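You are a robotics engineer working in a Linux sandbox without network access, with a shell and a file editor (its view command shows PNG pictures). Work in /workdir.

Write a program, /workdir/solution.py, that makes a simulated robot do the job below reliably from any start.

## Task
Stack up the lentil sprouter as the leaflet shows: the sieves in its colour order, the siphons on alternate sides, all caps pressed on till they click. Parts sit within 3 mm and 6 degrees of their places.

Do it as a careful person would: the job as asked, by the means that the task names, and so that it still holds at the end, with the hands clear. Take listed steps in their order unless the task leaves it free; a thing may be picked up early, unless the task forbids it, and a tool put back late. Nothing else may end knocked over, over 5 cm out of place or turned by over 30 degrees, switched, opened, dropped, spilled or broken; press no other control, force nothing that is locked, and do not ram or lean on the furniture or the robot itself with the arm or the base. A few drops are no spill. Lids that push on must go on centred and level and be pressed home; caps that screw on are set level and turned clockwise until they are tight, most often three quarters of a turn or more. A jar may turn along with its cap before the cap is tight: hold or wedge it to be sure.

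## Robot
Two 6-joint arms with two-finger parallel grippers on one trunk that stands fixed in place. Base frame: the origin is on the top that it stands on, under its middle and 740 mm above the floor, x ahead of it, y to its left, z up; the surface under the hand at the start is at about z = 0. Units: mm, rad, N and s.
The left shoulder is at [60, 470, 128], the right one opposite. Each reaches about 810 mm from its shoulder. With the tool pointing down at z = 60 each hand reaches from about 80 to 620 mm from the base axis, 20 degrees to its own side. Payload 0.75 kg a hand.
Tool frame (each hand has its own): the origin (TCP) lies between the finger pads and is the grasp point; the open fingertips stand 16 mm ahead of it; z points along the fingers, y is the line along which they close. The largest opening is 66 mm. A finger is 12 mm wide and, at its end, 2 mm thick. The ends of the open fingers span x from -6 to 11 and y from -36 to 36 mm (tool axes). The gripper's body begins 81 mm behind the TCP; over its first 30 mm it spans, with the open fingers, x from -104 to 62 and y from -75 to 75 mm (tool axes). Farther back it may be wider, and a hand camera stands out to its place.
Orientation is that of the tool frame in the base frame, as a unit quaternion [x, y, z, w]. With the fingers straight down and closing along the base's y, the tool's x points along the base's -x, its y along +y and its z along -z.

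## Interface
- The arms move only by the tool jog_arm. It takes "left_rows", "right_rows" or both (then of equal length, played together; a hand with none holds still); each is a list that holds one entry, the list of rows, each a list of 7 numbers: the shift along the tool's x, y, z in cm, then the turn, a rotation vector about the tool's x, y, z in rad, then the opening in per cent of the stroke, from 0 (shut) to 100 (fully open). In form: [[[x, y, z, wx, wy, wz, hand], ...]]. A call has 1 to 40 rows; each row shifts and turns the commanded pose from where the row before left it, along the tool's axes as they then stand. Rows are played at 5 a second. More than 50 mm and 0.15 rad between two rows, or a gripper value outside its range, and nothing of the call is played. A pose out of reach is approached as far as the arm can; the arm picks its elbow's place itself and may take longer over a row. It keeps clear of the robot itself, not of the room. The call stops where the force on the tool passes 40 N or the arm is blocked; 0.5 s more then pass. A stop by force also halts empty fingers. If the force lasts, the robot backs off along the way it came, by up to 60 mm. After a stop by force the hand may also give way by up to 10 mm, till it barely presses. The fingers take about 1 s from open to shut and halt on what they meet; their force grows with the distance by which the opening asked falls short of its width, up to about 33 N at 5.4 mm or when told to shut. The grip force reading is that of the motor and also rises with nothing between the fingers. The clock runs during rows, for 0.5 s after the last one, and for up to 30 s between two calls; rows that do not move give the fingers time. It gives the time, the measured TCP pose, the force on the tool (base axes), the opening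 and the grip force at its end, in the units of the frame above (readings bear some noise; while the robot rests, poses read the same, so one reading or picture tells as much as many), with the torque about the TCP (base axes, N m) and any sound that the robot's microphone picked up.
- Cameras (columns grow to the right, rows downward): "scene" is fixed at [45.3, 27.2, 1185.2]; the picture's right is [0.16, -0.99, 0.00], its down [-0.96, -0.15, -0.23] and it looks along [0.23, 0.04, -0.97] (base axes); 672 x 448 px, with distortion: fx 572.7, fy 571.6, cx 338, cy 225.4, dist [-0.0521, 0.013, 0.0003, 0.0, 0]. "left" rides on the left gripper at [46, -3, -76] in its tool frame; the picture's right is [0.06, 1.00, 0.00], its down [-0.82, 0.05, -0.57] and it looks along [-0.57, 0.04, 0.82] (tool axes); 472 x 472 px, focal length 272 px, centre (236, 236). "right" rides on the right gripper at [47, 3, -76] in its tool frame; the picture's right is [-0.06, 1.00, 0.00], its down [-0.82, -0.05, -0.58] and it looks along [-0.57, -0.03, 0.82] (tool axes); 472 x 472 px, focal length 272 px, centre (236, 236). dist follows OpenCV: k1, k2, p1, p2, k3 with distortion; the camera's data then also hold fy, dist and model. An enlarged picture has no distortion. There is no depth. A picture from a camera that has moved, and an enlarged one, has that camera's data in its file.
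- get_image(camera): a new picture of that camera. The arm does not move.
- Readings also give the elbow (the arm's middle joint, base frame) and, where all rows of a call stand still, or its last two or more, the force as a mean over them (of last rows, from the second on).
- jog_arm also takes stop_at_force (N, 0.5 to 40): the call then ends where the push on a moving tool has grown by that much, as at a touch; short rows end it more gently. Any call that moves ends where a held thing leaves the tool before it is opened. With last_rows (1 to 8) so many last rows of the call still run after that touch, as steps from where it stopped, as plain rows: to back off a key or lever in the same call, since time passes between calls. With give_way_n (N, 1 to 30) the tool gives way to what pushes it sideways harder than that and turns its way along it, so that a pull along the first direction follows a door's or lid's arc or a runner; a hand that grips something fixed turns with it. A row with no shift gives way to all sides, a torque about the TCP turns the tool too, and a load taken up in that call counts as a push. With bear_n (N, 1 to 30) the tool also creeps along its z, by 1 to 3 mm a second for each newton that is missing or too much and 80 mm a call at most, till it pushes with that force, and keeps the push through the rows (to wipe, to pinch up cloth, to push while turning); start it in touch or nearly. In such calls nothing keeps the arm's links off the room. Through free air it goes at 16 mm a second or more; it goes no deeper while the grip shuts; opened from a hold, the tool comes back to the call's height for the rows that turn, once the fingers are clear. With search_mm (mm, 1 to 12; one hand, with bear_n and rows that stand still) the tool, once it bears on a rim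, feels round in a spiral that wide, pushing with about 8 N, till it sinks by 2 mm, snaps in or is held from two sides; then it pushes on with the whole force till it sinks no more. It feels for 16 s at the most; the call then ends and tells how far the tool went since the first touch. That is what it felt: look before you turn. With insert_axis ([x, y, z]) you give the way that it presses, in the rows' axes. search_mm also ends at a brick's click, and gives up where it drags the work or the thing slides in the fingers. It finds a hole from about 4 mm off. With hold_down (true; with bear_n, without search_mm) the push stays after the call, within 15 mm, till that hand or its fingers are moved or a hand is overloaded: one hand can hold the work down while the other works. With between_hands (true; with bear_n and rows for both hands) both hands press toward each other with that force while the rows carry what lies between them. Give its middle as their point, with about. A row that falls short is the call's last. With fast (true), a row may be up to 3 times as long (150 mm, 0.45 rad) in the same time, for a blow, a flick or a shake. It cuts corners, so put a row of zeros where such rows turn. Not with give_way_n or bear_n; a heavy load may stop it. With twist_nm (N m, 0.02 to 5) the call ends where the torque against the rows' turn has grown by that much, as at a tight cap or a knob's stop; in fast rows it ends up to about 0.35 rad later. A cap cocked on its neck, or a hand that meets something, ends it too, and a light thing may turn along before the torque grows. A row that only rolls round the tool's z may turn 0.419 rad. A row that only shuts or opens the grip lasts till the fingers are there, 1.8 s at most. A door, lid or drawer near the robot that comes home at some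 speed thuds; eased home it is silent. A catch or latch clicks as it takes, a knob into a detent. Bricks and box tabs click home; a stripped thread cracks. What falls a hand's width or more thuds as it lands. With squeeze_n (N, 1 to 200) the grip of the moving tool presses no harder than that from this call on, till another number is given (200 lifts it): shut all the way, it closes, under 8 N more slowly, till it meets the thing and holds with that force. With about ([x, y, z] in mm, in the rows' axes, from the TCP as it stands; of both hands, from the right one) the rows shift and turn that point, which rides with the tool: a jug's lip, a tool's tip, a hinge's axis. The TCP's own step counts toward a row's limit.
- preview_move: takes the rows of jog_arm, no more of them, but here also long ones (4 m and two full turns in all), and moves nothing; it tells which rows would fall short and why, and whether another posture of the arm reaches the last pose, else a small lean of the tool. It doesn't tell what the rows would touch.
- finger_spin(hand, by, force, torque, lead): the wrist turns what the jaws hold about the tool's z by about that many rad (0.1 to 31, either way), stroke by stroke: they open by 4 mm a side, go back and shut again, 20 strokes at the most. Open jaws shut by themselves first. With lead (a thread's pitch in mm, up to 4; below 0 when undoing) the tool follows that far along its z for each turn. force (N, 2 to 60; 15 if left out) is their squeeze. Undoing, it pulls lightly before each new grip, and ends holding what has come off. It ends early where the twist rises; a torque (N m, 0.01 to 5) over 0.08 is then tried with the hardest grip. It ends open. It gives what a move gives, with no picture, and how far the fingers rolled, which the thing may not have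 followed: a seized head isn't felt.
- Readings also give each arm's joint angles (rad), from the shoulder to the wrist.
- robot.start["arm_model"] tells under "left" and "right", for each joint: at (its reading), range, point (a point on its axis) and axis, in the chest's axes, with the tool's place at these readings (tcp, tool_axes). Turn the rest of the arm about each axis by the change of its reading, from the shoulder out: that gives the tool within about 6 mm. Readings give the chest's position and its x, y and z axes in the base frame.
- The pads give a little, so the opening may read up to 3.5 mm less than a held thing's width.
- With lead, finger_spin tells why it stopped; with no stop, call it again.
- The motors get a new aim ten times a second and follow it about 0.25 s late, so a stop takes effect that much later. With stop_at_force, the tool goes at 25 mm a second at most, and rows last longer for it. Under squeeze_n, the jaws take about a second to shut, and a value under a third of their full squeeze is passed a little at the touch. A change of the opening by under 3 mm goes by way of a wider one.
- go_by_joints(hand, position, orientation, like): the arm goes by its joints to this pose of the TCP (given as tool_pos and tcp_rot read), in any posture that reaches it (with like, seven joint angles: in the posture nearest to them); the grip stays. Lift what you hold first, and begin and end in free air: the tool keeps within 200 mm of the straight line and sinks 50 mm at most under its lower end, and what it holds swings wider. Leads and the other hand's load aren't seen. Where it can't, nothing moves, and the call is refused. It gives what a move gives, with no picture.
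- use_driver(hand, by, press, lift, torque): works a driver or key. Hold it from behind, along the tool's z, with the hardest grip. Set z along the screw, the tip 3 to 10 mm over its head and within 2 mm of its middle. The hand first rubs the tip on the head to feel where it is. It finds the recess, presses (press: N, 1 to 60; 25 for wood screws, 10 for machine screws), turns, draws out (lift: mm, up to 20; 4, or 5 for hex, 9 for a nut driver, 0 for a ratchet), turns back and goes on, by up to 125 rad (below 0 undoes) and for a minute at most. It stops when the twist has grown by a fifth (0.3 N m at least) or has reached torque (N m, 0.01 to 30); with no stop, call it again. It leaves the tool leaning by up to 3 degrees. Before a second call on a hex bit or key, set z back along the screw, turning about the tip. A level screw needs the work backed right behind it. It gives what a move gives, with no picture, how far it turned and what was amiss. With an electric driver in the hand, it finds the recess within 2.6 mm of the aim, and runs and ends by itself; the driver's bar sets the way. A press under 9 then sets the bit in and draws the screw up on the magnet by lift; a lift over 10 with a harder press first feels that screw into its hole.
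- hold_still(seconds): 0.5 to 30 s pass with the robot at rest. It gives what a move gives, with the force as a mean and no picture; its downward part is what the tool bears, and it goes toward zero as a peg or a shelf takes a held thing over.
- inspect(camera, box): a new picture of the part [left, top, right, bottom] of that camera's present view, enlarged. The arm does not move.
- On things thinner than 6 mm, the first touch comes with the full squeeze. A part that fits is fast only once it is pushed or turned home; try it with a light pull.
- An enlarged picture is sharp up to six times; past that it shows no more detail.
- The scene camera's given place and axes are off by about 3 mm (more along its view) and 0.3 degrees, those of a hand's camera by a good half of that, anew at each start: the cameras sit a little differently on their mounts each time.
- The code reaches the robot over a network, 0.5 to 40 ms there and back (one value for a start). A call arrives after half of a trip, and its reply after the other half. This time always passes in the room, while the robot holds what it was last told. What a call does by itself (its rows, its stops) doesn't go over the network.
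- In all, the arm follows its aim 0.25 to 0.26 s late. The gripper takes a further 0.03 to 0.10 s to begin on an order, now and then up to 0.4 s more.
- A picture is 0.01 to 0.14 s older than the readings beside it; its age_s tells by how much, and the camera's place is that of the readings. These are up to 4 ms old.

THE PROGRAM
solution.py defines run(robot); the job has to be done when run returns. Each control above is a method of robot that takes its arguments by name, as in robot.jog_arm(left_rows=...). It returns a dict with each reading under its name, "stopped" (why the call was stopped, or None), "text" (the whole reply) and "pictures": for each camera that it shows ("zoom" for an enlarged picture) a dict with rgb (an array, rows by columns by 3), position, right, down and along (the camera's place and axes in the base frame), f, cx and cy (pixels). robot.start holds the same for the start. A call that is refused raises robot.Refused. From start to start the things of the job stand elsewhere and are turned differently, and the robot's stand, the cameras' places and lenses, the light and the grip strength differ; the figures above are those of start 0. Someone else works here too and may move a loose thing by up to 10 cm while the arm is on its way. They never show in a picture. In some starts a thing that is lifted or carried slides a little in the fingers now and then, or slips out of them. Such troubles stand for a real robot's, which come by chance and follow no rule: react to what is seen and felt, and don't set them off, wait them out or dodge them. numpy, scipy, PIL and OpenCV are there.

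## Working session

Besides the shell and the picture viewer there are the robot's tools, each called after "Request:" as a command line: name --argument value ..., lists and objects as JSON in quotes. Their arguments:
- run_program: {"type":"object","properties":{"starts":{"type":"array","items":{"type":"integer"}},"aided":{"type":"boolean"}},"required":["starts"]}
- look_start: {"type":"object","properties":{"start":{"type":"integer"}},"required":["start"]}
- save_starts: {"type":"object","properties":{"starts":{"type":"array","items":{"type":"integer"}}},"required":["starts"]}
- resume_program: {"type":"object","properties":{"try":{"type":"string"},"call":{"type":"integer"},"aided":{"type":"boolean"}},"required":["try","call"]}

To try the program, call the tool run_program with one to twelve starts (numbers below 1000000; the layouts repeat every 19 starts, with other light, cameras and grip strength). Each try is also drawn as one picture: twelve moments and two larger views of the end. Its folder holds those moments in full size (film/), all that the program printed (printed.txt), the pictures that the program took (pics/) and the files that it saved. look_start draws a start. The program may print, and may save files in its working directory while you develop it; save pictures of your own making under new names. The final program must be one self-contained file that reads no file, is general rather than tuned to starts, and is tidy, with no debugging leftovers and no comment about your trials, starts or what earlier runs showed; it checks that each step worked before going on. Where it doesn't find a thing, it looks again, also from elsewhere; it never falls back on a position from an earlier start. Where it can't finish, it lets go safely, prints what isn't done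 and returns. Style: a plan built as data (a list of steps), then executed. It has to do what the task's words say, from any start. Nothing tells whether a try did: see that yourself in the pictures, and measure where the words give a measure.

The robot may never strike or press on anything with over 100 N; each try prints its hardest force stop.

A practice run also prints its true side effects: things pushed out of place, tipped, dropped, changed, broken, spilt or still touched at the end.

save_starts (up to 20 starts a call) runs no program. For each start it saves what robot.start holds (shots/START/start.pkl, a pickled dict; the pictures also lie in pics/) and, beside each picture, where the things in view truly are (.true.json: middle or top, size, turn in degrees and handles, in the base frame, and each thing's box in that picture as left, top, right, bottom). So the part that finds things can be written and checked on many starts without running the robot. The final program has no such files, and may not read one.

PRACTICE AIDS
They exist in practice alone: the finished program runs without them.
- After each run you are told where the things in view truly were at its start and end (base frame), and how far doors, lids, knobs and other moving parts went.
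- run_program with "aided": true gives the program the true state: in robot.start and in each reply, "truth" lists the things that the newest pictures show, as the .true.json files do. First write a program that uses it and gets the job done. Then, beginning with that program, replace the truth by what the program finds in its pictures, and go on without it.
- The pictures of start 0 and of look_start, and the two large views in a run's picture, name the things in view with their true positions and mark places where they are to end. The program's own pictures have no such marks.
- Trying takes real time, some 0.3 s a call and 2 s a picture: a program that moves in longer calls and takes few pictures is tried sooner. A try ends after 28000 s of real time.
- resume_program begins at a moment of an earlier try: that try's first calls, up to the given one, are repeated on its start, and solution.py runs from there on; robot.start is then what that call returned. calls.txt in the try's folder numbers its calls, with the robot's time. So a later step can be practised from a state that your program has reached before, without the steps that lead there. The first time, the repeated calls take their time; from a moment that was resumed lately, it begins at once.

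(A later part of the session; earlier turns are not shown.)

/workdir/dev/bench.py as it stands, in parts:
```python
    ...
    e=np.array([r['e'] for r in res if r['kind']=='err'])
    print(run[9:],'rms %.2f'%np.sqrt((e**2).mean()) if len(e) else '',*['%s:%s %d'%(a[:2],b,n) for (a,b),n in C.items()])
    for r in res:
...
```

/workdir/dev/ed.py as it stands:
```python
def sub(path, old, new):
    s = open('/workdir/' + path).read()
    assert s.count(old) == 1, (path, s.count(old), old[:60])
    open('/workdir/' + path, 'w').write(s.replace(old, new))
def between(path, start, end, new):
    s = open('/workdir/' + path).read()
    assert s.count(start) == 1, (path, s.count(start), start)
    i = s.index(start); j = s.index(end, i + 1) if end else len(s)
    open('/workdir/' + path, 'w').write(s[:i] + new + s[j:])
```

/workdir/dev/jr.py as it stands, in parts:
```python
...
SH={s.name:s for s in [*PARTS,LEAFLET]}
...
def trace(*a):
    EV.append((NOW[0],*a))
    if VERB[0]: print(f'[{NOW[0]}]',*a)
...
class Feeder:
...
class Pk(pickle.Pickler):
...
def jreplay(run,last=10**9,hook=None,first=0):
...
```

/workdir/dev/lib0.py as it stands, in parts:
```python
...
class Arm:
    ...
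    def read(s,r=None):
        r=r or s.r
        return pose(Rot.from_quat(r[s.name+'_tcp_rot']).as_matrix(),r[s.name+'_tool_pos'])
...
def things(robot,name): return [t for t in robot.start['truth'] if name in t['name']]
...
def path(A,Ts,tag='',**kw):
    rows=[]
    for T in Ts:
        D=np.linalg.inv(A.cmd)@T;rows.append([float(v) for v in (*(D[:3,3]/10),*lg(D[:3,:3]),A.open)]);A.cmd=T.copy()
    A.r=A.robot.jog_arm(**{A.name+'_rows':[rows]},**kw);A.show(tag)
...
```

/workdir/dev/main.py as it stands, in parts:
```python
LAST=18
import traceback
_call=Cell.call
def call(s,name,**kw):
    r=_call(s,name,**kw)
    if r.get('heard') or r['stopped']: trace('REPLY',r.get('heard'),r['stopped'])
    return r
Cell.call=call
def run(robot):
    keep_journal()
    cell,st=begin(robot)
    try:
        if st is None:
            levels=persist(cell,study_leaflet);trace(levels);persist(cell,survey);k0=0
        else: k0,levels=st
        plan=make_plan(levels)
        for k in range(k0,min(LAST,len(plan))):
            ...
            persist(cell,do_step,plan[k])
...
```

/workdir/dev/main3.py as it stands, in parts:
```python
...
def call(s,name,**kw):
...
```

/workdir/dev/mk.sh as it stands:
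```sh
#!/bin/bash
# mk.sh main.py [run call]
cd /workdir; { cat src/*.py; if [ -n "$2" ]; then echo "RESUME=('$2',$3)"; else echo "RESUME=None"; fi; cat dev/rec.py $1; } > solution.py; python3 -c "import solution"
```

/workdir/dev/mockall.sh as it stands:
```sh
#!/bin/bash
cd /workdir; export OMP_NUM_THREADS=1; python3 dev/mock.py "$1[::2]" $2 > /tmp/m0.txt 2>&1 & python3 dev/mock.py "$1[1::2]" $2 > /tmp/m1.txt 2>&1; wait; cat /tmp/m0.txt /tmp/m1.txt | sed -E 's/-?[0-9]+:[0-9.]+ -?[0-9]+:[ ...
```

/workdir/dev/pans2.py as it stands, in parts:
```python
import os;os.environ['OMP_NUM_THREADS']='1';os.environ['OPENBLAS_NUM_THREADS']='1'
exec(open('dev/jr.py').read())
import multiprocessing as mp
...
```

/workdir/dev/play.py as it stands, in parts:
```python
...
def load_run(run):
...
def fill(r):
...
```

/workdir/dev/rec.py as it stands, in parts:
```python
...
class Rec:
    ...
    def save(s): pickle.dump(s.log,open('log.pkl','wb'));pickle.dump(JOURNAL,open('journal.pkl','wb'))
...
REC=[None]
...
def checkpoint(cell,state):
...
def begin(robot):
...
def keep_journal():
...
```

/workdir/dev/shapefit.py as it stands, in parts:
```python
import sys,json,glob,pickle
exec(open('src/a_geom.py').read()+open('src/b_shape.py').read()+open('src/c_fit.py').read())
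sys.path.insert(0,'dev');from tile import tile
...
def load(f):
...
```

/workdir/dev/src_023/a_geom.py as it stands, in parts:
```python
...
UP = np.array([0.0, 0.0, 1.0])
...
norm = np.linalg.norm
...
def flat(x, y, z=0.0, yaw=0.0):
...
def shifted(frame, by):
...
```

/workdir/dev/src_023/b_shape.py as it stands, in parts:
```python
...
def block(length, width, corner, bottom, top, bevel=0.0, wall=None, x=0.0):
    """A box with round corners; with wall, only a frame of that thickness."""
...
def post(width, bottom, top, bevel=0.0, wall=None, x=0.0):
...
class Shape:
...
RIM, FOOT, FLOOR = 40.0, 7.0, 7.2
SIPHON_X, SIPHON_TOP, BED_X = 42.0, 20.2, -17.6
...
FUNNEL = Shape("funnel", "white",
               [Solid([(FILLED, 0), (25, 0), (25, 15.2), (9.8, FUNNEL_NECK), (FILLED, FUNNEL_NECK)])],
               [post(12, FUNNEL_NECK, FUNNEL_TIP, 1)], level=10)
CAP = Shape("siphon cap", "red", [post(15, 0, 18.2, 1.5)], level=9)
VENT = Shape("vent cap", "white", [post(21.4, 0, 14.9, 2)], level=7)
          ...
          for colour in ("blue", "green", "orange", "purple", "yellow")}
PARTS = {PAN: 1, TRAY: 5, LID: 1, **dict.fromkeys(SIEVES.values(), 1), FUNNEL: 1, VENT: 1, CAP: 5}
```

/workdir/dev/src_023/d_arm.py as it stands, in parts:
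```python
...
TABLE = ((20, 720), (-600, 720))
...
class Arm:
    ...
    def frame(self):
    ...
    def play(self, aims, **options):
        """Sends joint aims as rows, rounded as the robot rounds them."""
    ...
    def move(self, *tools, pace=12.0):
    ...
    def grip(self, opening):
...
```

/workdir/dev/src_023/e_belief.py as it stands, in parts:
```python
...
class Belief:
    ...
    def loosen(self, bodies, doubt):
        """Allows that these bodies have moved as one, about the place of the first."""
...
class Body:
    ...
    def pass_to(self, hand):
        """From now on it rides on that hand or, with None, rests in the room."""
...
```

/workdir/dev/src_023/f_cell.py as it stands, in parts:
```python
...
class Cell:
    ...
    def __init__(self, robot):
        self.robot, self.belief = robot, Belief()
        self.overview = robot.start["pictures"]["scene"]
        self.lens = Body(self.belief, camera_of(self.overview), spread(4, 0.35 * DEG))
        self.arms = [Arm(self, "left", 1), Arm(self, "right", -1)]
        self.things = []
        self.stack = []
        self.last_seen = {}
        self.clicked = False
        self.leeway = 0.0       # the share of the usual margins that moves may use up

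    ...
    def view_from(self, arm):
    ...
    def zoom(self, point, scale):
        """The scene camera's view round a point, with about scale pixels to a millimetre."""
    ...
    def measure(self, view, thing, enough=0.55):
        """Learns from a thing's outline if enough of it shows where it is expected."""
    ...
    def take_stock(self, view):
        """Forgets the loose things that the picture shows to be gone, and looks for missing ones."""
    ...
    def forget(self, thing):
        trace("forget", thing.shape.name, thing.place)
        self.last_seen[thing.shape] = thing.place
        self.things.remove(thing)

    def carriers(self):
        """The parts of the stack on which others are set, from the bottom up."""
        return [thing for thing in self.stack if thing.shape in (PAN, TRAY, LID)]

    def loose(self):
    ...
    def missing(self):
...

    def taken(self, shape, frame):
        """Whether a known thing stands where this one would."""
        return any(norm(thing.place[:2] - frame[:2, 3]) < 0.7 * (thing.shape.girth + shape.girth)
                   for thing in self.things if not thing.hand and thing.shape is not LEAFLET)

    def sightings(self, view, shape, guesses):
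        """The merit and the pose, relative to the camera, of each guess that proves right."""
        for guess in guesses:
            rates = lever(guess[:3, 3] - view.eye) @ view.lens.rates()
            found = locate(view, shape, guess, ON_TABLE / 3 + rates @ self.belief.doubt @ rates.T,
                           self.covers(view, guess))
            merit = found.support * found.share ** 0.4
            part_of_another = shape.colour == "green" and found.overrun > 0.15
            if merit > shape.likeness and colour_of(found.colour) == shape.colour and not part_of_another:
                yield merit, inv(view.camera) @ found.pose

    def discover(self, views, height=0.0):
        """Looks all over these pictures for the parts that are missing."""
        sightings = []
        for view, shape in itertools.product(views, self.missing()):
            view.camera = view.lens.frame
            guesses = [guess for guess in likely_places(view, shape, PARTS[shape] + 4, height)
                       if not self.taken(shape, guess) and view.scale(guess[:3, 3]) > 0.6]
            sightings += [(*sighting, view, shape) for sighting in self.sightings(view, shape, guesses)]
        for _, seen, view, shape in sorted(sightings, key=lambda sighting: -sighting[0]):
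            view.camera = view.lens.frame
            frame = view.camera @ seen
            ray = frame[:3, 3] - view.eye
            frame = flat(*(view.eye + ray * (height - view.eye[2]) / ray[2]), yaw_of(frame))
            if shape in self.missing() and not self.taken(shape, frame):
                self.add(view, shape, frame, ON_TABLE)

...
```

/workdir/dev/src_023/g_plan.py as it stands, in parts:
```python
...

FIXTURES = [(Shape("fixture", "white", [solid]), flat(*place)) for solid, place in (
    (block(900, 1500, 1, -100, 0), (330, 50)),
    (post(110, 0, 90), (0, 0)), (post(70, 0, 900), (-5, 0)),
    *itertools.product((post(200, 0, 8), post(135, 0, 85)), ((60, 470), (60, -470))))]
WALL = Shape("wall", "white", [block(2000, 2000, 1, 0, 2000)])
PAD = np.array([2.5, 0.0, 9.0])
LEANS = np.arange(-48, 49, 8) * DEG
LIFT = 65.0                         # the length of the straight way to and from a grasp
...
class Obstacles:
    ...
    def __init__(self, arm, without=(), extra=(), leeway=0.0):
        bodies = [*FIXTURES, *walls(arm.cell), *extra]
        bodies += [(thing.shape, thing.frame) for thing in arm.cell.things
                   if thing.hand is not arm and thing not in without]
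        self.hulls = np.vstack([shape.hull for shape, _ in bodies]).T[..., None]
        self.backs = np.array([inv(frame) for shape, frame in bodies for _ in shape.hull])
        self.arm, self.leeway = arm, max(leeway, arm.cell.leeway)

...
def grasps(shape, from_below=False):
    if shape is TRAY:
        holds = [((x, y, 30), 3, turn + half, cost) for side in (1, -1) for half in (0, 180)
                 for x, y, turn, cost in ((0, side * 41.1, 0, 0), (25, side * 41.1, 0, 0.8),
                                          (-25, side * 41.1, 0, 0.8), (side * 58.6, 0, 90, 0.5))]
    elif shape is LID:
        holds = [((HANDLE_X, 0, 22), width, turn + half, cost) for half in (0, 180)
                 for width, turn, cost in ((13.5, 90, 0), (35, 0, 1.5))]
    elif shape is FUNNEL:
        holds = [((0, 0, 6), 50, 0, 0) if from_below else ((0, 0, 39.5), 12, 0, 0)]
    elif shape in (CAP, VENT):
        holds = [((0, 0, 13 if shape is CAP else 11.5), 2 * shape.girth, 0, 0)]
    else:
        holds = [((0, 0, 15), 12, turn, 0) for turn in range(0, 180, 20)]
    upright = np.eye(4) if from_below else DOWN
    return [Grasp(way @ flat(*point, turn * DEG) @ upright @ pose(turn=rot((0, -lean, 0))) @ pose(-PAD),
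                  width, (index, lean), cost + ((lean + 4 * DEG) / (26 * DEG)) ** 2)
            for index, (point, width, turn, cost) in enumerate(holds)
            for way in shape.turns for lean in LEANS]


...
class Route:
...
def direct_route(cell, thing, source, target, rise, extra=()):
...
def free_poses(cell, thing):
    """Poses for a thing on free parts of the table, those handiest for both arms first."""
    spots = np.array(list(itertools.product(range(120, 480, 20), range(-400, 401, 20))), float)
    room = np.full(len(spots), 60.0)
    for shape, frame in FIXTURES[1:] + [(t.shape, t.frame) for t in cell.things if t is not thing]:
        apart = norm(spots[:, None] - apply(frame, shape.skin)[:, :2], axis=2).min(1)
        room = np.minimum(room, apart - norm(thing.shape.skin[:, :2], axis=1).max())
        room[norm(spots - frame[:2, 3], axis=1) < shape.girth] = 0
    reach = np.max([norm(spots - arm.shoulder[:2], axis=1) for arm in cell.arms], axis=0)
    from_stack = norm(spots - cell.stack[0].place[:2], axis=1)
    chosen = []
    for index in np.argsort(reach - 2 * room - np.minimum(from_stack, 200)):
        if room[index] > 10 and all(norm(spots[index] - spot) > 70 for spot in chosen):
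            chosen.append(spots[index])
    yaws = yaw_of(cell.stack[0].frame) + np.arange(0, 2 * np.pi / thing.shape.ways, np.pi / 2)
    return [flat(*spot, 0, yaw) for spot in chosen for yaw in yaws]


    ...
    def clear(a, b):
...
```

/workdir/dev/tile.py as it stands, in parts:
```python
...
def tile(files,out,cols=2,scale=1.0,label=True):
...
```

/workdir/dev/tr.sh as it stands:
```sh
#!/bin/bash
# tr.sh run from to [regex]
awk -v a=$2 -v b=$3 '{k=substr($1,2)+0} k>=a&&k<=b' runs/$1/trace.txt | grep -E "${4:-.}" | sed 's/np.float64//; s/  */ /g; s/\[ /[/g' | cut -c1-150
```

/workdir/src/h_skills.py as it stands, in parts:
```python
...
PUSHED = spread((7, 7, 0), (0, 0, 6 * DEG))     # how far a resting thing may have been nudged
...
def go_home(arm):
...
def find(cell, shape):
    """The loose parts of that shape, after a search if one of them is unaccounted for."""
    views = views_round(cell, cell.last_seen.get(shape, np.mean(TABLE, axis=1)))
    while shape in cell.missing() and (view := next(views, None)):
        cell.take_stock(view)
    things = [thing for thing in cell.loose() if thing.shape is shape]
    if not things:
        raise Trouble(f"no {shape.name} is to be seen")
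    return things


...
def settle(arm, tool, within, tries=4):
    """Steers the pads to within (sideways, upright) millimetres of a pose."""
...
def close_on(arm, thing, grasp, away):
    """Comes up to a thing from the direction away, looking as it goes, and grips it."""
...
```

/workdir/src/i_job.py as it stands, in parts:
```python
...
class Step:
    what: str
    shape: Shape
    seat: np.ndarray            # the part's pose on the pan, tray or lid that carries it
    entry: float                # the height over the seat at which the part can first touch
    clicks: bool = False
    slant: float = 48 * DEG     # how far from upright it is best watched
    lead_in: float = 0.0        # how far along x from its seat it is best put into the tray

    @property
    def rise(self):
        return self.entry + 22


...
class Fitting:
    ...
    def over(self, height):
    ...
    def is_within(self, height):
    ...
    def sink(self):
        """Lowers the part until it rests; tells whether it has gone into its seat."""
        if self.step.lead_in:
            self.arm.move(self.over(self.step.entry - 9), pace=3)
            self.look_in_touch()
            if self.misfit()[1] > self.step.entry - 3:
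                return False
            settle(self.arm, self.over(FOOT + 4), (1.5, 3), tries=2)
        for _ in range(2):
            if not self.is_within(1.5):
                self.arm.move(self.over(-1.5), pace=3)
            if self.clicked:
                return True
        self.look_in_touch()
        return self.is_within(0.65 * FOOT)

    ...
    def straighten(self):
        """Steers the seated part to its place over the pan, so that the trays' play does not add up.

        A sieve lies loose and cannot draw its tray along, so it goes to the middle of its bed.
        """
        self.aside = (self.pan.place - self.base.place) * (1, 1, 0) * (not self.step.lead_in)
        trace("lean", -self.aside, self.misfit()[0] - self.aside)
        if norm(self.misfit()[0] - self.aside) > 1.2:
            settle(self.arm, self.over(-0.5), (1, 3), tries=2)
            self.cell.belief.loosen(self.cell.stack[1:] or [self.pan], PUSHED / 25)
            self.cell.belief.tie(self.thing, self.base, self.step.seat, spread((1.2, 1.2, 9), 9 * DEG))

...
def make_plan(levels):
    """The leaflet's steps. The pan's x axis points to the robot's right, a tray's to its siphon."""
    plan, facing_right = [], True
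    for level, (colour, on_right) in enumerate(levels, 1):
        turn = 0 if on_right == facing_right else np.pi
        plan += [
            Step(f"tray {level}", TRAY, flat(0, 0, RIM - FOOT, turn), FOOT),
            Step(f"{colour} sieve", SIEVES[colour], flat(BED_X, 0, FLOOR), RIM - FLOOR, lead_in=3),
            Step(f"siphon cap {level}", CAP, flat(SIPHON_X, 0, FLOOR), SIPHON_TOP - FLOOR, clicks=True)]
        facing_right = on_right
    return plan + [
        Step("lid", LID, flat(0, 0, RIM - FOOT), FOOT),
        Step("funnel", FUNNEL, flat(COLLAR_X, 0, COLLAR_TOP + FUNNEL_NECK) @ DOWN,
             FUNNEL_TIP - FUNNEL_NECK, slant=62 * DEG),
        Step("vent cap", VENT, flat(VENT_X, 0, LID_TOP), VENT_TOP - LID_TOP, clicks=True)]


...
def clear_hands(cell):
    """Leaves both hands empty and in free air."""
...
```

```bash
cd /workdir && cat dev/vw.py; ls runs/026_start87/v0035* runs/026_start87/v0580*; python3 dev/vw.py 2 0.6 944 026_87:35,580; bash dev/tr.sh 026_start87 10 40 'add|forget' | cut -c1-60 | tr '\n' ';'; bash dev/tr.sh 026_start92 33 46
```

```text
import sys,glob,cv2,numpy as np
sys.path.insert(0,'dev');from tile import tile
# vw.py cols scale height run:pattern ...
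ims=[]
for a in sys.argv[4:]:
    r,ps=a.split(':')
    for p in ps.split(','):
        n=''.join(c for c in p if c.isdigit());t=p[len(n):]
        for f in sorted(glob.glob(f'runs/{r.replace("_","_start")}/v{int(n):04d}_{t}*')):
            im=cv2.imread(f)[:int(sys.argv[3])];k=float(sys.argv[2]);im=cv2.resize(im,None,fx=k,fy=k,interpolation=cv2.INTER_AREA);cv2.putText(im,r+' '+f.split('/')[-1][:-4],(3,14),0,.5,(0,255,255));ims.append(im)
tile(ims,'view/a.jpg',int(sys.argv[1]))
runs/026_start87/v0035_r_stock.jpg
runs/026_start87/v0580_r_stock.jpg
[14] add green sieve [470.12 262.56 0. ];[14] add purple sieve [373.67 259.73 0. ];[14] add siphon cap [345.13 174.33 0. ];[14] add siphon cap [255.72 221.48 0. ];[14] add orange sieve [191.81 148.16 0. ];[14] add siphon cap [139.39 286.75 0. ];[14] add siphon cap [157.94 237.83 0. ];[14] add yellow sieve [488.05 141.45 0. ];[14] add drip pan [405.92 -8.24 0. ];[14] add tray [208.75 -293.81 0. ];[14] add lid [655.75 -392.16 0. ];[14] add tray [453.76 -366.51 0. ];[14] add tray [558.95 -218.24 0. ];[14] add tray [344.37 -149.13 0. ];[14] add funnel [295.96 90.93 0. ];[14] add tray [136.24 -139.77 0. ];[22] add siphon cap [391.12 434.68 0. ];[35] add vent cap [44.96 13.94 0. ];[33] take H tray 0.87/0.66
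[35] take H tray 0.78/0.55
[36] settle [0.06 -1.28 -0.3 ]
[37] gap 2.4
[38] REPLY None stopped in row 7 (right hand): the held thing left the tool; the commanded pose is now the measured one
[38] TROUBLE the right arm stopped short
[38] forget tray [334.48 -169. 64.01]
[41] add tray [331. -167.82 0. ]
[41] stock H tray 0.98/0.96 tray 1.00/0.86
[41] route tray [331.14 -167.95 0.02] 0.969531271356501 ('right', (12, (0.13962634015954636)))
[43] take H tray 0.89/0.66
[45] take H tray 0.80/0.55
[46] settle [0.66 -1.21 -1.15]
```

View /workdir/view/a.jpg

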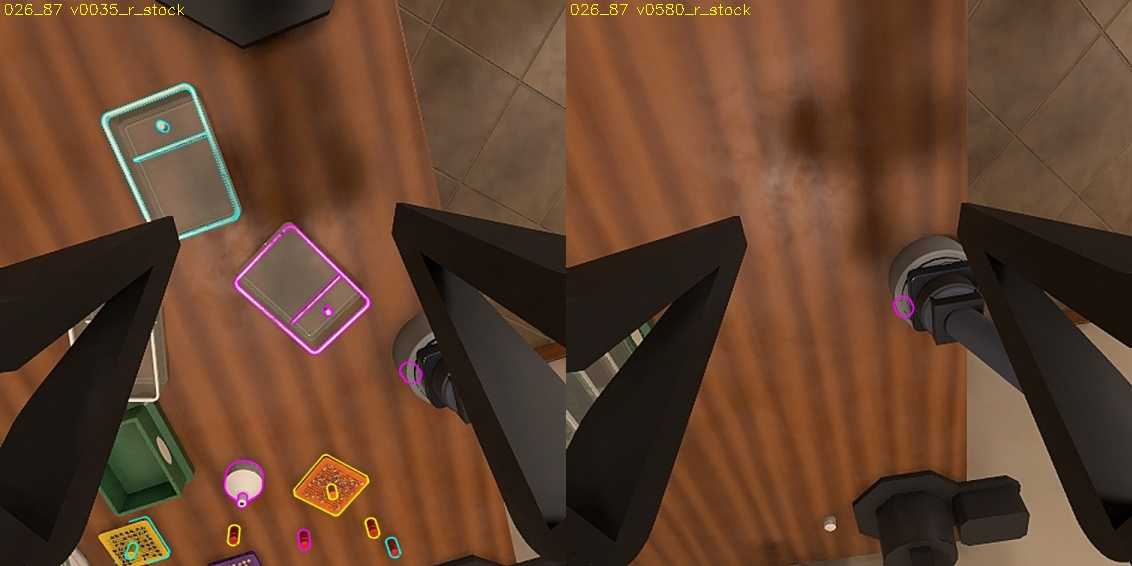

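```bash
cd /workdir && python3 - <<'E'
import sys; sys.path.insert(0,'dev')
from ed import *
fx='''FIXTURES = [(Shape("fixture", "white", [solid]), flat(*place)) for solid, place in (
    (block(900, 1500, 1, -100, 0), (330, 50)),
    (post(110, 0, 90), (0, 0)), (post(70, 0, 900), (-5, 0)),
    *itertools.product((post(200, 0, 8), post(135, 0, 85)), ((60, 470), (60, -470))))]
WALL = Shape("wall", "white", [block(2000, 2000, 1, 0, 2000)])
'''
sub('src/g_plan.py',fx,'')
sub('src/b_shape.py','VENT: 1, CAP: 5}\n','''VENT: 1, CAP: 5}

TABLE_TOP = Shape("table", "white", [block(900, 1500, 1, -100, 0)]), flat(330, 50)
WALL = Shape("wall", "white", [block(2000, 2000, 1, 0, 2000)])
# The robot's own camera post and the feet of its arms.
FIXTURES = [(Shape("fixture", "white", [solid]), flat(*place)) for solid, place in (
    (post(110, 0, 90), (0, 0)), (post(70, 0, 900), (-5, 0)),
    *itertools.product((post(200, 0, 8), post(135, 0, 85)), ((60, 470), (60, -470))))]
''')
sub('src/g_plan.py','bodies = [*FIXTURES,','bodies = [TABLE_TOP, *FIXTURES,')
sub('src/g_plan.py','FIXTURES[1:] +','FIXTURES +')
sub('src/f_cell.py','        self.last_seen = {}\n','        self.lost = []          # things that were not, or did not stay, where they were seen\n')
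sub('src/f_cell.py','''        self.last_seen[thing.shape] = thing.place
        self.things.remove(thing)
''','''        self.things.remove(thing)
        self.lost.append(thing)

    def lost_at(self, shape):
        return [thing.place for thing in self.lost if thing.shape is shape]
''')
sub('src/f_cell.py','''        trace("forget", thing.shape.name, thing.place)
''','''        trace("forget", thing.shape.name, thing.place)
        thing.pass_to(None)
''')
between('src/f_cell.py','    def taken(self','    def sightings','''    def ruled_out(self, shape, frame):
        """Whether something else stands there, or such a part was twice seen there in vain."""
        standing = FIXTURES + [(thing.shape, thing.frame) for thing in self.loose() + self.stack]
        return sum(norm(place - frame[:3, 3]) < 25 for place in self.lost_at(shape)) > 1 or any(
            norm(at[:2, 3] - frame[:2, 3]) < 0.7 * (other.girth + shape.girth) + 20 * (other not in PARTS)
            for other, at in standing)

''')
sub('src/f_cell.py','not self.taken(shape, guess)','not self.ruled_out(shape, guess)')
sub('src/f_cell.py','not self.taken(shape, frame)','not self.ruled_out(shape, frame)')
sub('src/h_skills.py','cell.last_seen.get(shape, np.mean(TABLE, axis=1)))','[np.mean(TABLE, axis=1), *cell.lost_at(shape)][-1])')
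sub('src/h_skills.py','''    if not things:
''','''    if not things:
        cell.lost.clear()
''')
E
grep -n "taken(\|last_seen\|FIXTURES" src/*.py dev/{jr,mock,p1,play,rec}.py; python3 dev/sv.py 026 | sed 's/\[ */[/g; s/  */ /g; s/ \]/]/g; s/estlean\[[^]]*\]//; s/ lean.*//; s/true//g' | head -36
```

```text
src/b_shape.py:181:FIXTURES = [(Shape("fixture", "white", [solid]), flat(*place)) for solid, place in (
src/f_cell.py:215:        standing = FIXTURES + [(thing.shape, thing.frame) for thing in self.loose() + self.stack]
src/g_plan.py:21:        bodies = [TABLE_TOP, *FIXTURES, *walls(arm.cell), *extra]
src/g_plan.py:126:    for shape, frame in FIXTURES + [(t.shape, t.frame) for t in cell.things if t is not thing]:
86 green l-0.1 touch [-1. -0.6 -0.4] est[0.2 -0.8 -0.6]  end [-2. -0.6 -0.4] est[-0.2 0.1 -1.5]
86 orange l0.1 touch [0. -0.4 -0.4] est[-0.1 0. 0.4]  end [-2. -0.4 -0.4] est[-0.9 0.1 -0.9]
86 blue s l0.0 touch [1. 1.4 0.6] est[1.4 0.8 0.5]  s[0.1 -0.9 -2.2] end [-1. 0.4 -0.4] est[0.3 -0.1 0.1]
86 yellow l0.1 touch [0. 0.6 -0.4] est[-0.2 0.5 -0.1]  end [-2. -0.4 -0.4] est[-2.6 0.5 -0.2]
86 purple l-0.2 touch [0. 0.4 0.6] est[-0.1 0.3 0.5]  end [0. 0.4 -0.4] est[-0. 0.6 -0.]
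87 green l0.1 
87 orange l-0.2  s[-0.1 0.4 -1.6]
87 blue s l-0.2  s[-0.6 -0.3 -1.5]
87 yellow l0.4 
87 purple l-0.4 
88 green l0.0 
88 orange l-0.1  s[1.2 1.1 -1.7] s[0. 0.4 -1.8]
88 blue s l0.0 
88 yellow l0.1 
88 purple l-0.2 
89 green l0.1 
89 orange l0.2  s[-0.3 0.8 -1.1]
89 blue s l-0.2 
89 yellow l0.4 
89 purple l0.4 
90 green l0.1 
90 orange l0.2 
90 blue s l0.2 
90 yellow l0.4 
90 purple l0.4 
91 green l0.0 
91 orange l-0.1 
91 blue s l-0.1 
91 yellow l0.1 
91 purple l-0.2 
92 green l0.1 
92 orange l-0.2  s[0.7 1.5 -1.4] s[-0.8 -0.6 -2.6]
92 blue s l-0.2  s[-1.1 -0.6 -0.4] s[-1.1 -0.2 -0.4]
92 yellow l0.4 
92 purple l-0.4 
93 green l0.1 touch [-1. -0.6 -0.4] est[0.1 -0.6 -0.1]  end [-2. -1.6 -0.4] est[-1.1 -0.5 -1.1]
```

```bash
cd /workdir && python3 dev/sv2.py 026 | sed 's/\[ */[/g; s/  */ /g; s/ \]/]/g'; grep -n "STEP orange" -A32 runs/026_start86/trace.txt | cut -d- -f2- | cut -c1-140 | grep -E "settle|gap|touch|end|own"
```

```text
86 gre sieve [-2. 1. 0.] tool [2.2 1.6 -0.3] y [1. 0.] z [0. 0.1] gap 30.2
86 ora sieve [-3. 0. 0.] tool [3.8 0.5 0.2] y [1. -0.] z [0.1 -0.2] gap 29.8
86 yel sieve [-3. -3. 0.] tool [3. 1.6 -0.5] y [0.7 0.7] z [0.1 -0.1] gap 30.2
86 pur sieve [0. 0. -1.] tool [-0.8 -0.4 -0.7] y [-1. -0.] z [0.1 -0.3] gap 30.5
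93 gre sieve [-1. -1. 0.] tool [6.1 4.1 -0.1] y [0.7 0.7] z [0.1 -0.2] gap 29.9
93 ora sieve [0. 0. 0.] tool [0.1 0.2 0.3] y [1. -0.] z [-0. 0.3] gap 30.6
93 blu sieve [0. 0. -1.] tool [0.1 0.2 0.4] y [-0.1 -1.] z [0.2 -0.1] gap 30.7
93 yel sieve [-3. 0. 0.] tool [0.6 0.1 -1.] y [-1. -0.1] z [0. -0.5] gap 30.4
93 pur sieve [-5. 0. 0.] tool [1.1 0.3 0.] y [-1. -0.] z [-0. -0.5] gap 30.6
94 gre sieve [-2. 0. 0.] tool [1.7 1.3 0.] y [-1. 0.] z [0. -0.2] gap 30.6
94 ora sieve [3. 2. 0.] tool [-2.3 -2.4 -0.2] y [0.8 0.6] z [0.2 -0.2] gap 30.2
94 blu sieve [0. 2. 0.] tool [-0.4 0.3 -0.1] y [-0.2 -1.] z [0.3 -0.] gap 30.3
94 yel sieve [-4. -1. 0.] tool [3.9 1.9 -0.1] y [1. 0.3] z [0.2 -0.3] gap 30.3
94 pur sieve [0. 0. 0.] tool [-0.3 0.2 0.4] y [-1. 0.] z [0. -0.3] gap 30.5
[134] settle [-0.65  1.    0.02]
[135] gap 10.7
[140] own H orang 0.90/0.52
[145] settle [-0.69 -0.39  3.27]
[146] settle [0.13 0.06 2.1 ]
[148] own H orang 1.00/0.51
[149] touch H orang 0.92/0.58
[150] settle [-0.46 -0.1  -0.4 ]
[152] own H orang 1.00/0.33
[153] touch H orang 0.80/0.50
[156] end H orang 0.83/0.68
```

```bash
cd /workdir && cat dev/play.py | head -30; python3 - <<'E'
exec(open('/workdir/dev/play.py').read())
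import sys;sys.path.insert(0,'dev');from tile import tile
L=load_run('026_start86');ims=[]
for k,box in((141,(170,90,310,230)),(144,(170,90,310,230)),(140,(156,130,316,290))):
    r=fill(L[k][2]);p=list(r['pictures'].values())[0]['rgb'][box[1]:box[3],box[0]:box[2],::-1]
    ims.append(cv2.resize((255*(p/255)**.7).astype(np.uint8),(480,480),interpolation=cv2.INTER_CUBIC))
tile(ims,'view/a.jpg',3)
E
```

```text
import sys,glob,pickle,json,time
exec(compile(''.join(open(f).read() for f in sorted(glob.glob('/workdir/src/*.py'))),'all.py','exec'))
open('/workdir/all.py','w').write(''.join(open(f).read() for f in sorted(glob.glob('/workdir/src/*.py'))))
sys.path.insert(0,'dev');from tile import tile
np.set_printoptions(precision=2,suppress=True,linewidth=200)
cv2.setNumThreads(1)
def load_run(run):
    log=pickle.load(open(f'runs/{run}/log.pkl','rb'));files=sorted(glob.glob(f'runs/{run}/pics/*.png'),key=lambda f:int(f.split('/')[-1].split('_')[0]))
    files=[f for f in files if '/000_' not in f];k=0
    for n,kw,r in log:
        for c,p in r['pictures'].items():
            if n=='start': p['file']=f'runs/{run}/pics/000_{c}.png'
            elif k<len(files): p['file']=files[k];assert files[k].endswith(c+'.png'),(files[k],c);k+=1
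    return log
def fill(r):
    return {**r,'pictures':{c:{**p,'rgb':cv2.imread(p['file'])[...,::-1].copy()} for c,p in r['pictures'].items()}}
class Replay:
    class Refused(Exception): pass
    def __init__(s,run):
        s.log=load_run(run);s.start=fill(s.log[0][2]);s.k=0
    def __getattr__(s,n):
        if n.startswith('_'): raise AttributeError(n)
        def f(**kw):
            s.k+=1;assert s.log[s.k][0]==n,(s.k,n,s.log[s.k][0]);return fill(s.log[s.k][2])
        return f
def draw(view,items,k=1,im=None,col=(255,0,255)):
    if im is None: im=cv2.resize(view.rgb[...,::-1].astype(np.uint8),None,fx=k,fy=k,interpolation=cv2.INTER_CUBIC)
    for shape,frame in items:
        for u in view.pixels(contour(view,shape,frame)[0]): cv2.circle(im,tuple(np.round(((u+.5)*k-.5)*16).astype(int)),8,col,-1,cv2.LINE_AA,4)
    return im
```

View /workdir/view/a.jpg

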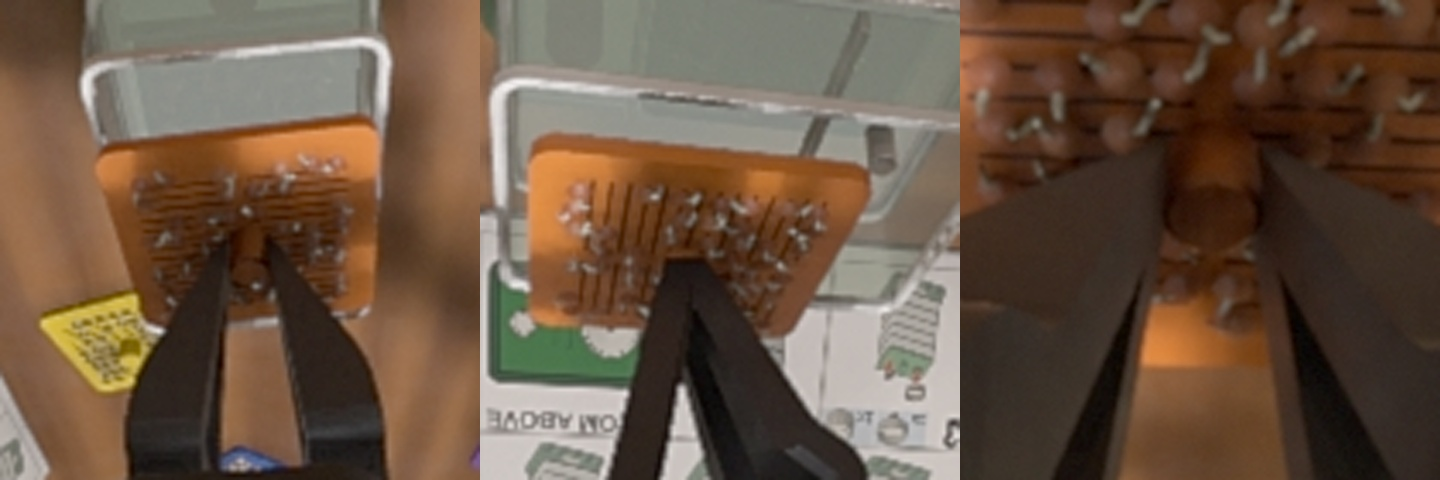

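```bash
cd /workdir && python3 - <<'E'
import sys; sys.path.insert(0,'dev')
from ed import *
sub('src/g_plan.py','holds = [((0, 0, 15), 12,','holds = [((0, 0, 16.5), 12,')
sub('src/i_job.py','''best put into the tray
''','''best put into the tray
    drop: float = -0.5          # how far over its seat it is let go; below zero it is leant on
''')
sub('src/i_job.py','''            if not self.is_within(1.5):
                self.arm.move(self.over(-1.5), pace=3)''','''            if not self.is_within(self.step.drop + 2):
                self.arm.move(self.over(self.step.drop - 1), pace=3)''')
sub('src/i_job.py','settle(self.arm, self.over(-0.5), (1, 3), tries=2)','settle(self.arm, self.over(self.step.drop), (0.8, 3), tries=2)')
sub('src/i_job.py','- self.aside) > 1.2:','- self.aside) > 1:')
sub('src/i_job.py','''flat(BED_X, 0, FLOOR), RIM - FLOOR, lead_in=3),''','''flat(BED_X, 0, FLOOR), RIM - FLOOR,
                 lead_in=3, drop=2),''')
E
cat > dev/lean2.py <<'E'
import os;os.environ['OMP_NUM_THREADS']='1';os.environ['OPENBLAS_NUM_THREADS']='1'
exec(open('dev/jr.py').read())
import multiprocessing as mp,copy,io
for a in sys.argv[2:]: exec(a)
def one(run):
    T=open(f'runs/{run}/trace.txt').read();LV=[(int(k),n,int(s),int(f)) for k,n,s,f in re.findall(r'\[(\d+)\] LEANVIEW (\w+) (\d+) (\d+)',T)]
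    if not LV: return []
    k0=int(re.search(r'\[(\d+)\] DONE',T)[1]);R=Feeder(run)
    class Un(pickle.Unpickler):
        def persistent_load(s,n): return R if n=='robot' else SH[n]
    f=f'/tmp/snap/done_{run}'
    if not os.path.exists(f):
        cell=jreplay(run,k0)[0];Pk(open(f,'wb')).dump(cell)
    tr=[t for r in R.log[k0:] for t in r[2].get('truth') or []]
    P=[t for t in tr if t['name']=='drip pan'][-1];y=np.radians(P['yaw']);o=[]
    for n,x,z in(('lid',0,213),('funnel',-35.9,229),('vent',40.1,218),('tray',0,185)):
        o+=[np.subtract(t['centre'],P['centre'])[:2]-x*np.array([np.cos(y),np.sin(y)]) for t in tr if n in t['name'] and t['centre'][2]==z][-1:]
    true=np.mean(o,0);out=[]
    for key,g in itertools.groupby(LV,lambda v:v[1:]):
        cell=Un(open(f,'rb')).load();lid,pan=cell.carriers()[-1],cell.stack[0]
        if key==LV[0][1:]: out.append((run,('prior',0,0),(lid.place-pan.place)[:2]-true,[true]))
        cell.belief.loosen(cell.stack[1:],PUSHED/6);sup=[]
        for k,n,*_ in g:
            R.k=k-2;cell.call('jog_arm');R.k=k-1
            v=cell.zoom(pan.place+UP*100,2) if n=='scene' else cell.view_from(cell.arms[n=='right'])
            for t in(lid,pan): ft=cell.measure(v,t,.6);sup.append((round(ft.support,1),round(ft.share,1)))
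        out.append((run,key,(lid.place-pan.place)[:2]-true,sup))
    return out
runs=[r[5:] for p in sys.argv[1].split(',') for r in sorted(glob.glob('runs/'+p.replace('_','_start')))]
with mp.Pool(2) as p: o=sum(p.map(one,runs,1),[])
for key in sorted({x[1] for x in o}):
    e=np.array([x[2] for x in o if x[1]==key]);s=np.array([x[3] for x in o if x[1]==key],float).mean(0).ravel();print(key,len(e),'mean',e.mean(0),'std',e.std(0),'rms %.2f'%np.sqrt((e**2).sum(1).mean()),s)
E
rm -f /tmp/snap/*; time python3 dev/lean2.py '026_*' 2>&1 | tail -20
```

```text
('left', 48, 0) 8 mean [-0.66 -0.08] std [0.77 0.64] rms 1.20 [1.   0.34 0.99 0.36 0.99 0.35 1.   0.29]
('left', 62, 0) 8 mean [-0.42  0.24] std [0.55 0.67] rms 0.99 [1.   0.45 0.62 0.1  1.   0.35 0.62 0.08]
('left', 62, 80) 8 mean [-0.8 -0.3] std [0.79 0.67] rms 1.35 [0.99 0.45 0.9  0.29 1.   0.42 0.96 0.16]
('left', 72, 80) 8 mean [-0.7  -0.15] std [0.72 0.43] rms 1.10 [0.98 0.42 0.86 0.29 0.94 0.5  0.9  0.16]
('prior', 0, 0) 8 mean [-0.44 -0.08] std [0.6  0.87] rms 1.15 [ 0.25 -0.09]
('right', 48, 0) 8 mean [-0.76  0.01] std [0.42 0.39] rms 0.95 [1.   0.53 0.99 0.26 1.   0.49 0.97 0.39]
('right', 62, 0) 8 mean [-0.73 -0.14] std [0.42 0.6 ] rms 1.05 [1.   0.49 0.98 0.2  1.   0.56 0.96 0.12]
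('right', 62, 80) 8 mean [-1.11  0.31] std [0.43 0.32] rms 1.27 [0.99 0.49 0.94 0.41 1.   0.42 0.96 0.3 ]
('right', 72, 80) 8 mean [-1.21 -0.14] std [0.64 0.34] rms 1.42 [0.96 0.41 0.91 0.45 0.98 0.42 0.91 0.1 ]
('scene', 0, 0) 8 mean [-0.55 -0.19] std [0.28 0.54] rms 0.85 [1.   0.42 0.92 0.54]
real	6m5.925s
user	11m25.879s
sys	0m3.028s
```

```bash
cd /workdir && cat > dev/x2.py <<'E'
import traceback
def run(robot):
    keep_journal();cell,(k0,levels)=begin(robot);cell.lost=[]
    try:
      for h in (40,65,65):
        for thing in [t for t in cell.loose() if t.shape in(CAP,VENT,FUNNEL)]:
            try:
                if thing not in cell.things: continue
                route=direct_route(cell,thing,thing.frame,thing.frame,LIFT);arm=route.arm;p=thing.place
                go_home(arm.other);close_on(arm,thing,route.grasp,UP);arm.move(shifted(arm.frame,UP*h),pace=16)
                arm.grip(arm.gap+6);arm.load=None;cell.forget(thing);arm.opening=66;arm.move(shifted(arm.frame,UP*(130-h)),pace=16)
                v=cell.view_from(arm);T=[t for t in REC[0].log[-1][2]['truth'] if thing.shape.name in t['name']]
                t=min(T,key=lambda t:norm(t['centre']-p),default=None);cell.take_stock(v)
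                print(h,thing.shape.name[:4],t and ((t['centre']-p).round(),t['tilt']),[s.name[:4] for s in cell.missing()])
            except Trouble as e: print(e);clear_hands(cell)
    except Exception: print(traceback.format_exc())
    checkpoint(cell,(k0,levels));REC[0].save()
E
bash dev/mk.sh dev/x2.py 022_start74 40
```

```text
(no output)
```

Request:
resume_program --try "022_start74" --call 40 --aided true

```text
start 74: the program ran to its end; ended at 360 s after 170 calls; force stops 0; side effects: none; picture: runs/027_start74/film.png
truly, at the start (base frame, mm): drip pan middle [393.0, -1.0, 20.0], turned -90.0 degrees; sprouting tray middle [191.0, -268.0, 20.0], turned 29.0 degrees; green seed sieve middle [362.0, 188.0, 9.0], turned -79.0 degrees; sprouting tray middle [257.0, -418.0, 20.0], turned -54.0 degrees; orange seed sieve middle [105.0, -61.0, 9.0], turned 17.0 degrees; sprouting tray middle [322.0, -177.0, 20.0], turned -89.0 degrees; blue seed sieve middle [298.0, 447.0, 9.0], turned 125.0 degrees; sprouting tray middle [437.0, -362.0, 20.0], turned -58.0 degrees; yellow seed sieve middle [474.0, 415.0, 9.0], turned -64.0 degrees; sprouting tray middle [509.0, -211.0, 20.0], turned -94.0 degrees; purple seed sieve middle [153.0, 303.0, 9.0], turned -101.0 degrees; sprouter lid middle [605.0, -313.0, 15.0], turned 54.0 degrees; watering funnel middle [253.0, -13.0, 21.0], turned -68.0 degrees; siphon cap middle [252.0, 162.0, 9.0], turned 53.0 degrees; siphon cap middle [196.0, 150.0, 9.0], turned 153.0 degrees; siphon cap middle [136.0, 171.0, 9.0], turned -127.0 degrees
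truly, at the end (base frame, mm): drip pan middle [393.0, -1.0, 20.0], turned -90.0 degrees; sprouting tray middle [191.0, -268.0, 20.0], turned 29.0 degrees; green seed sieve middle [362.0, 188.0, 9.0], turned -79.0 degrees; sprouting tray middle [257.0, -418.0, 20.0], turned -54.0 degrees; orange seed sieve middle [105.0, -61.0, 9.0], turned 17.0 degrees; sprouting tray middle [322.0, -177.0, 20.0], turned -89.0 degrees; blue seed sieve middle [298.0, 447.0, 9.0], turned 125.0 degrees; sprouting tray middle [437.0, -362.0, 20.0], turned -58.0 degrees; yellow seed sieve middle [474.0, 415.0, 9.0], turned -64.0 degrees; sprouting tray middle [509.0, -211.0, 20.0], turned -94.0 degrees; purple seed sieve middle [153.0, 303.0, 9.0], turned -101.0 degrees; sprouter lid middle [605.0, -313.0, 15.0], turned 54.0 degrees; watering funnel middle [247.0, -20.0, 21.0], turned -65.0 degrees; siphon cap middle [256.0, 162.0, 9.0], turned 46.0 degrees; siphon cap middle [213.0, 161.0, 7.0], turned 102.0 degrees; siphon cap middle [107.0, 242.0, 9.0], turned -126.0 degrees
40 siph (array([-60.,  60.,   9.]), 0) []
40 siph (array([ -5., -12.,   9.]), 0) []
40 siph (array([ -50., -133.,    9.]), 0) []
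40 siph (array([ 9., -2.,  7.]), 90) []
40 siph (array([ -6., -13.,   9.]), 0) []
40 vent None ['vent']
40 funn (array([ -8., -13.,  21.]), 180) []
65 siph (array([-56.,  61.,   9.]), 0) []
65 siph (array([ -8., -12.,   9.]), 0) []
65 siph (array([ -50., -132.,    9.]), 0) ['siph']
65 siph (array([ -9., -13.,   9.]), 0) ['siph']
65 funn (array([-14., -17.,  21.]), 180) ['funn', 'siph']
65 vent None ['funn', 'vent', 'siph']
65 siph (array([-56.,  62.,   9.]), 0) ['funn', 'vent', 'siph']
65 siph (array([ -8., -14.,   9.]), 0) ['funn', 'siph']
65 siph (array([ -48., -133.,    9.]), 0) ['funn', 'siph']
the siphon cap is not where it was seen
```

```bash
cd /workdir && bash dev/mk.sh dev/main.py && bash dev/mockall.sh "[11,17]" 2>&1 | cut -c1-200
```

```text
Traceback (most recent call last):
  File "/workdir/dev/mock.py", line 30, in <module>
    try: persist(cell,do_step,step)
         ~~~~~~~^^^^^^^^^^^^^^^^^^^
  File "all.py", line 2018, in persist
    return action(cell, *arguments)
  File "all.py", line 2026, in do_step
    Fitting(fetch(cell, step), step).carry_out()
    ~~~~~~~~~~~~~~~~~~~~~~~~~~~~~~~~~~~~~~~~~~^^
  File "all.py", line 1946, in carry_out
    self.bring()
    ~~~~~~~~~~^^
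  File "all.py", line 1853, in bring
    self.check_base(self.change_lookout(), PUSHED)
    ~~~~~~~~~~~~~~~^^^^^^^^^^^^^^^^^^^^^^^^^^^^^^^
  File "all.py", line 1816, in check_base
    self.cell.measure(view, self.pan, 0.65)
    ~~~~~~~~~~~~~~~~~^^^^^^^^^^^^^^^^^^^^^^
  File "all.py", line 1009, in measure
    found = self.sight(view, thing)
  File "all.py", line 994, in sight
    doubt = self.belief.between(thing, view.lens)[1] + spread(0.2, 0.15 * DEG) + slack
                                       ^^^^^^^^^
AttributeError: 'NoneType' object has no attribute 'lens'
Traceback (most recent call last):
  File "/workdir/dev/mock.py", line 30, in <module>
    try: persist(cell,do_step,step)
         ~~~~~~~^^^^^^^^^^^^^^^^^^^
  File "all.py", line 2018, in persist
    return action(cell, *arguments)
  File "all.py", line 2026, in do_step
    Fitting(fetch(cell, step), step).carry_out()
    ~~~~~~~~~~~~~~~~~~~~~~~~~~~~~~~~~~~~~~~~~~^^
  File "all.py", line 1946, in carry_out
    self.bring()
    ~~~~~~~~~~^^
  File "all.py", line 1853, in bring
    self.check_base(self.change_lookout(), PUSHED)
    ~~~~~~~~~~~~~~~^^^^^^^^^^^^^^^^^^^^^^^^^^^^^^^
  File "all.py", line 1816, in check_base
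    self.cell.measure(view, self.pan, 0.65)
    ~~~~~~~~~~~~~~~~~^^^^^^^^^^^^^^^^^^^^^^
  File "all.py", line 1009, in measure
    found = self.sight(view, thing)
  File "all.py", line 994, in sight
    doubt = self.belief.between(thing, view.lens)[1] + spread(0.2, 0.15 * DEG) + slack
                                       ^^^^^^^^^
AttributeError: 'NoneType' object has no attribute 'lens'
```

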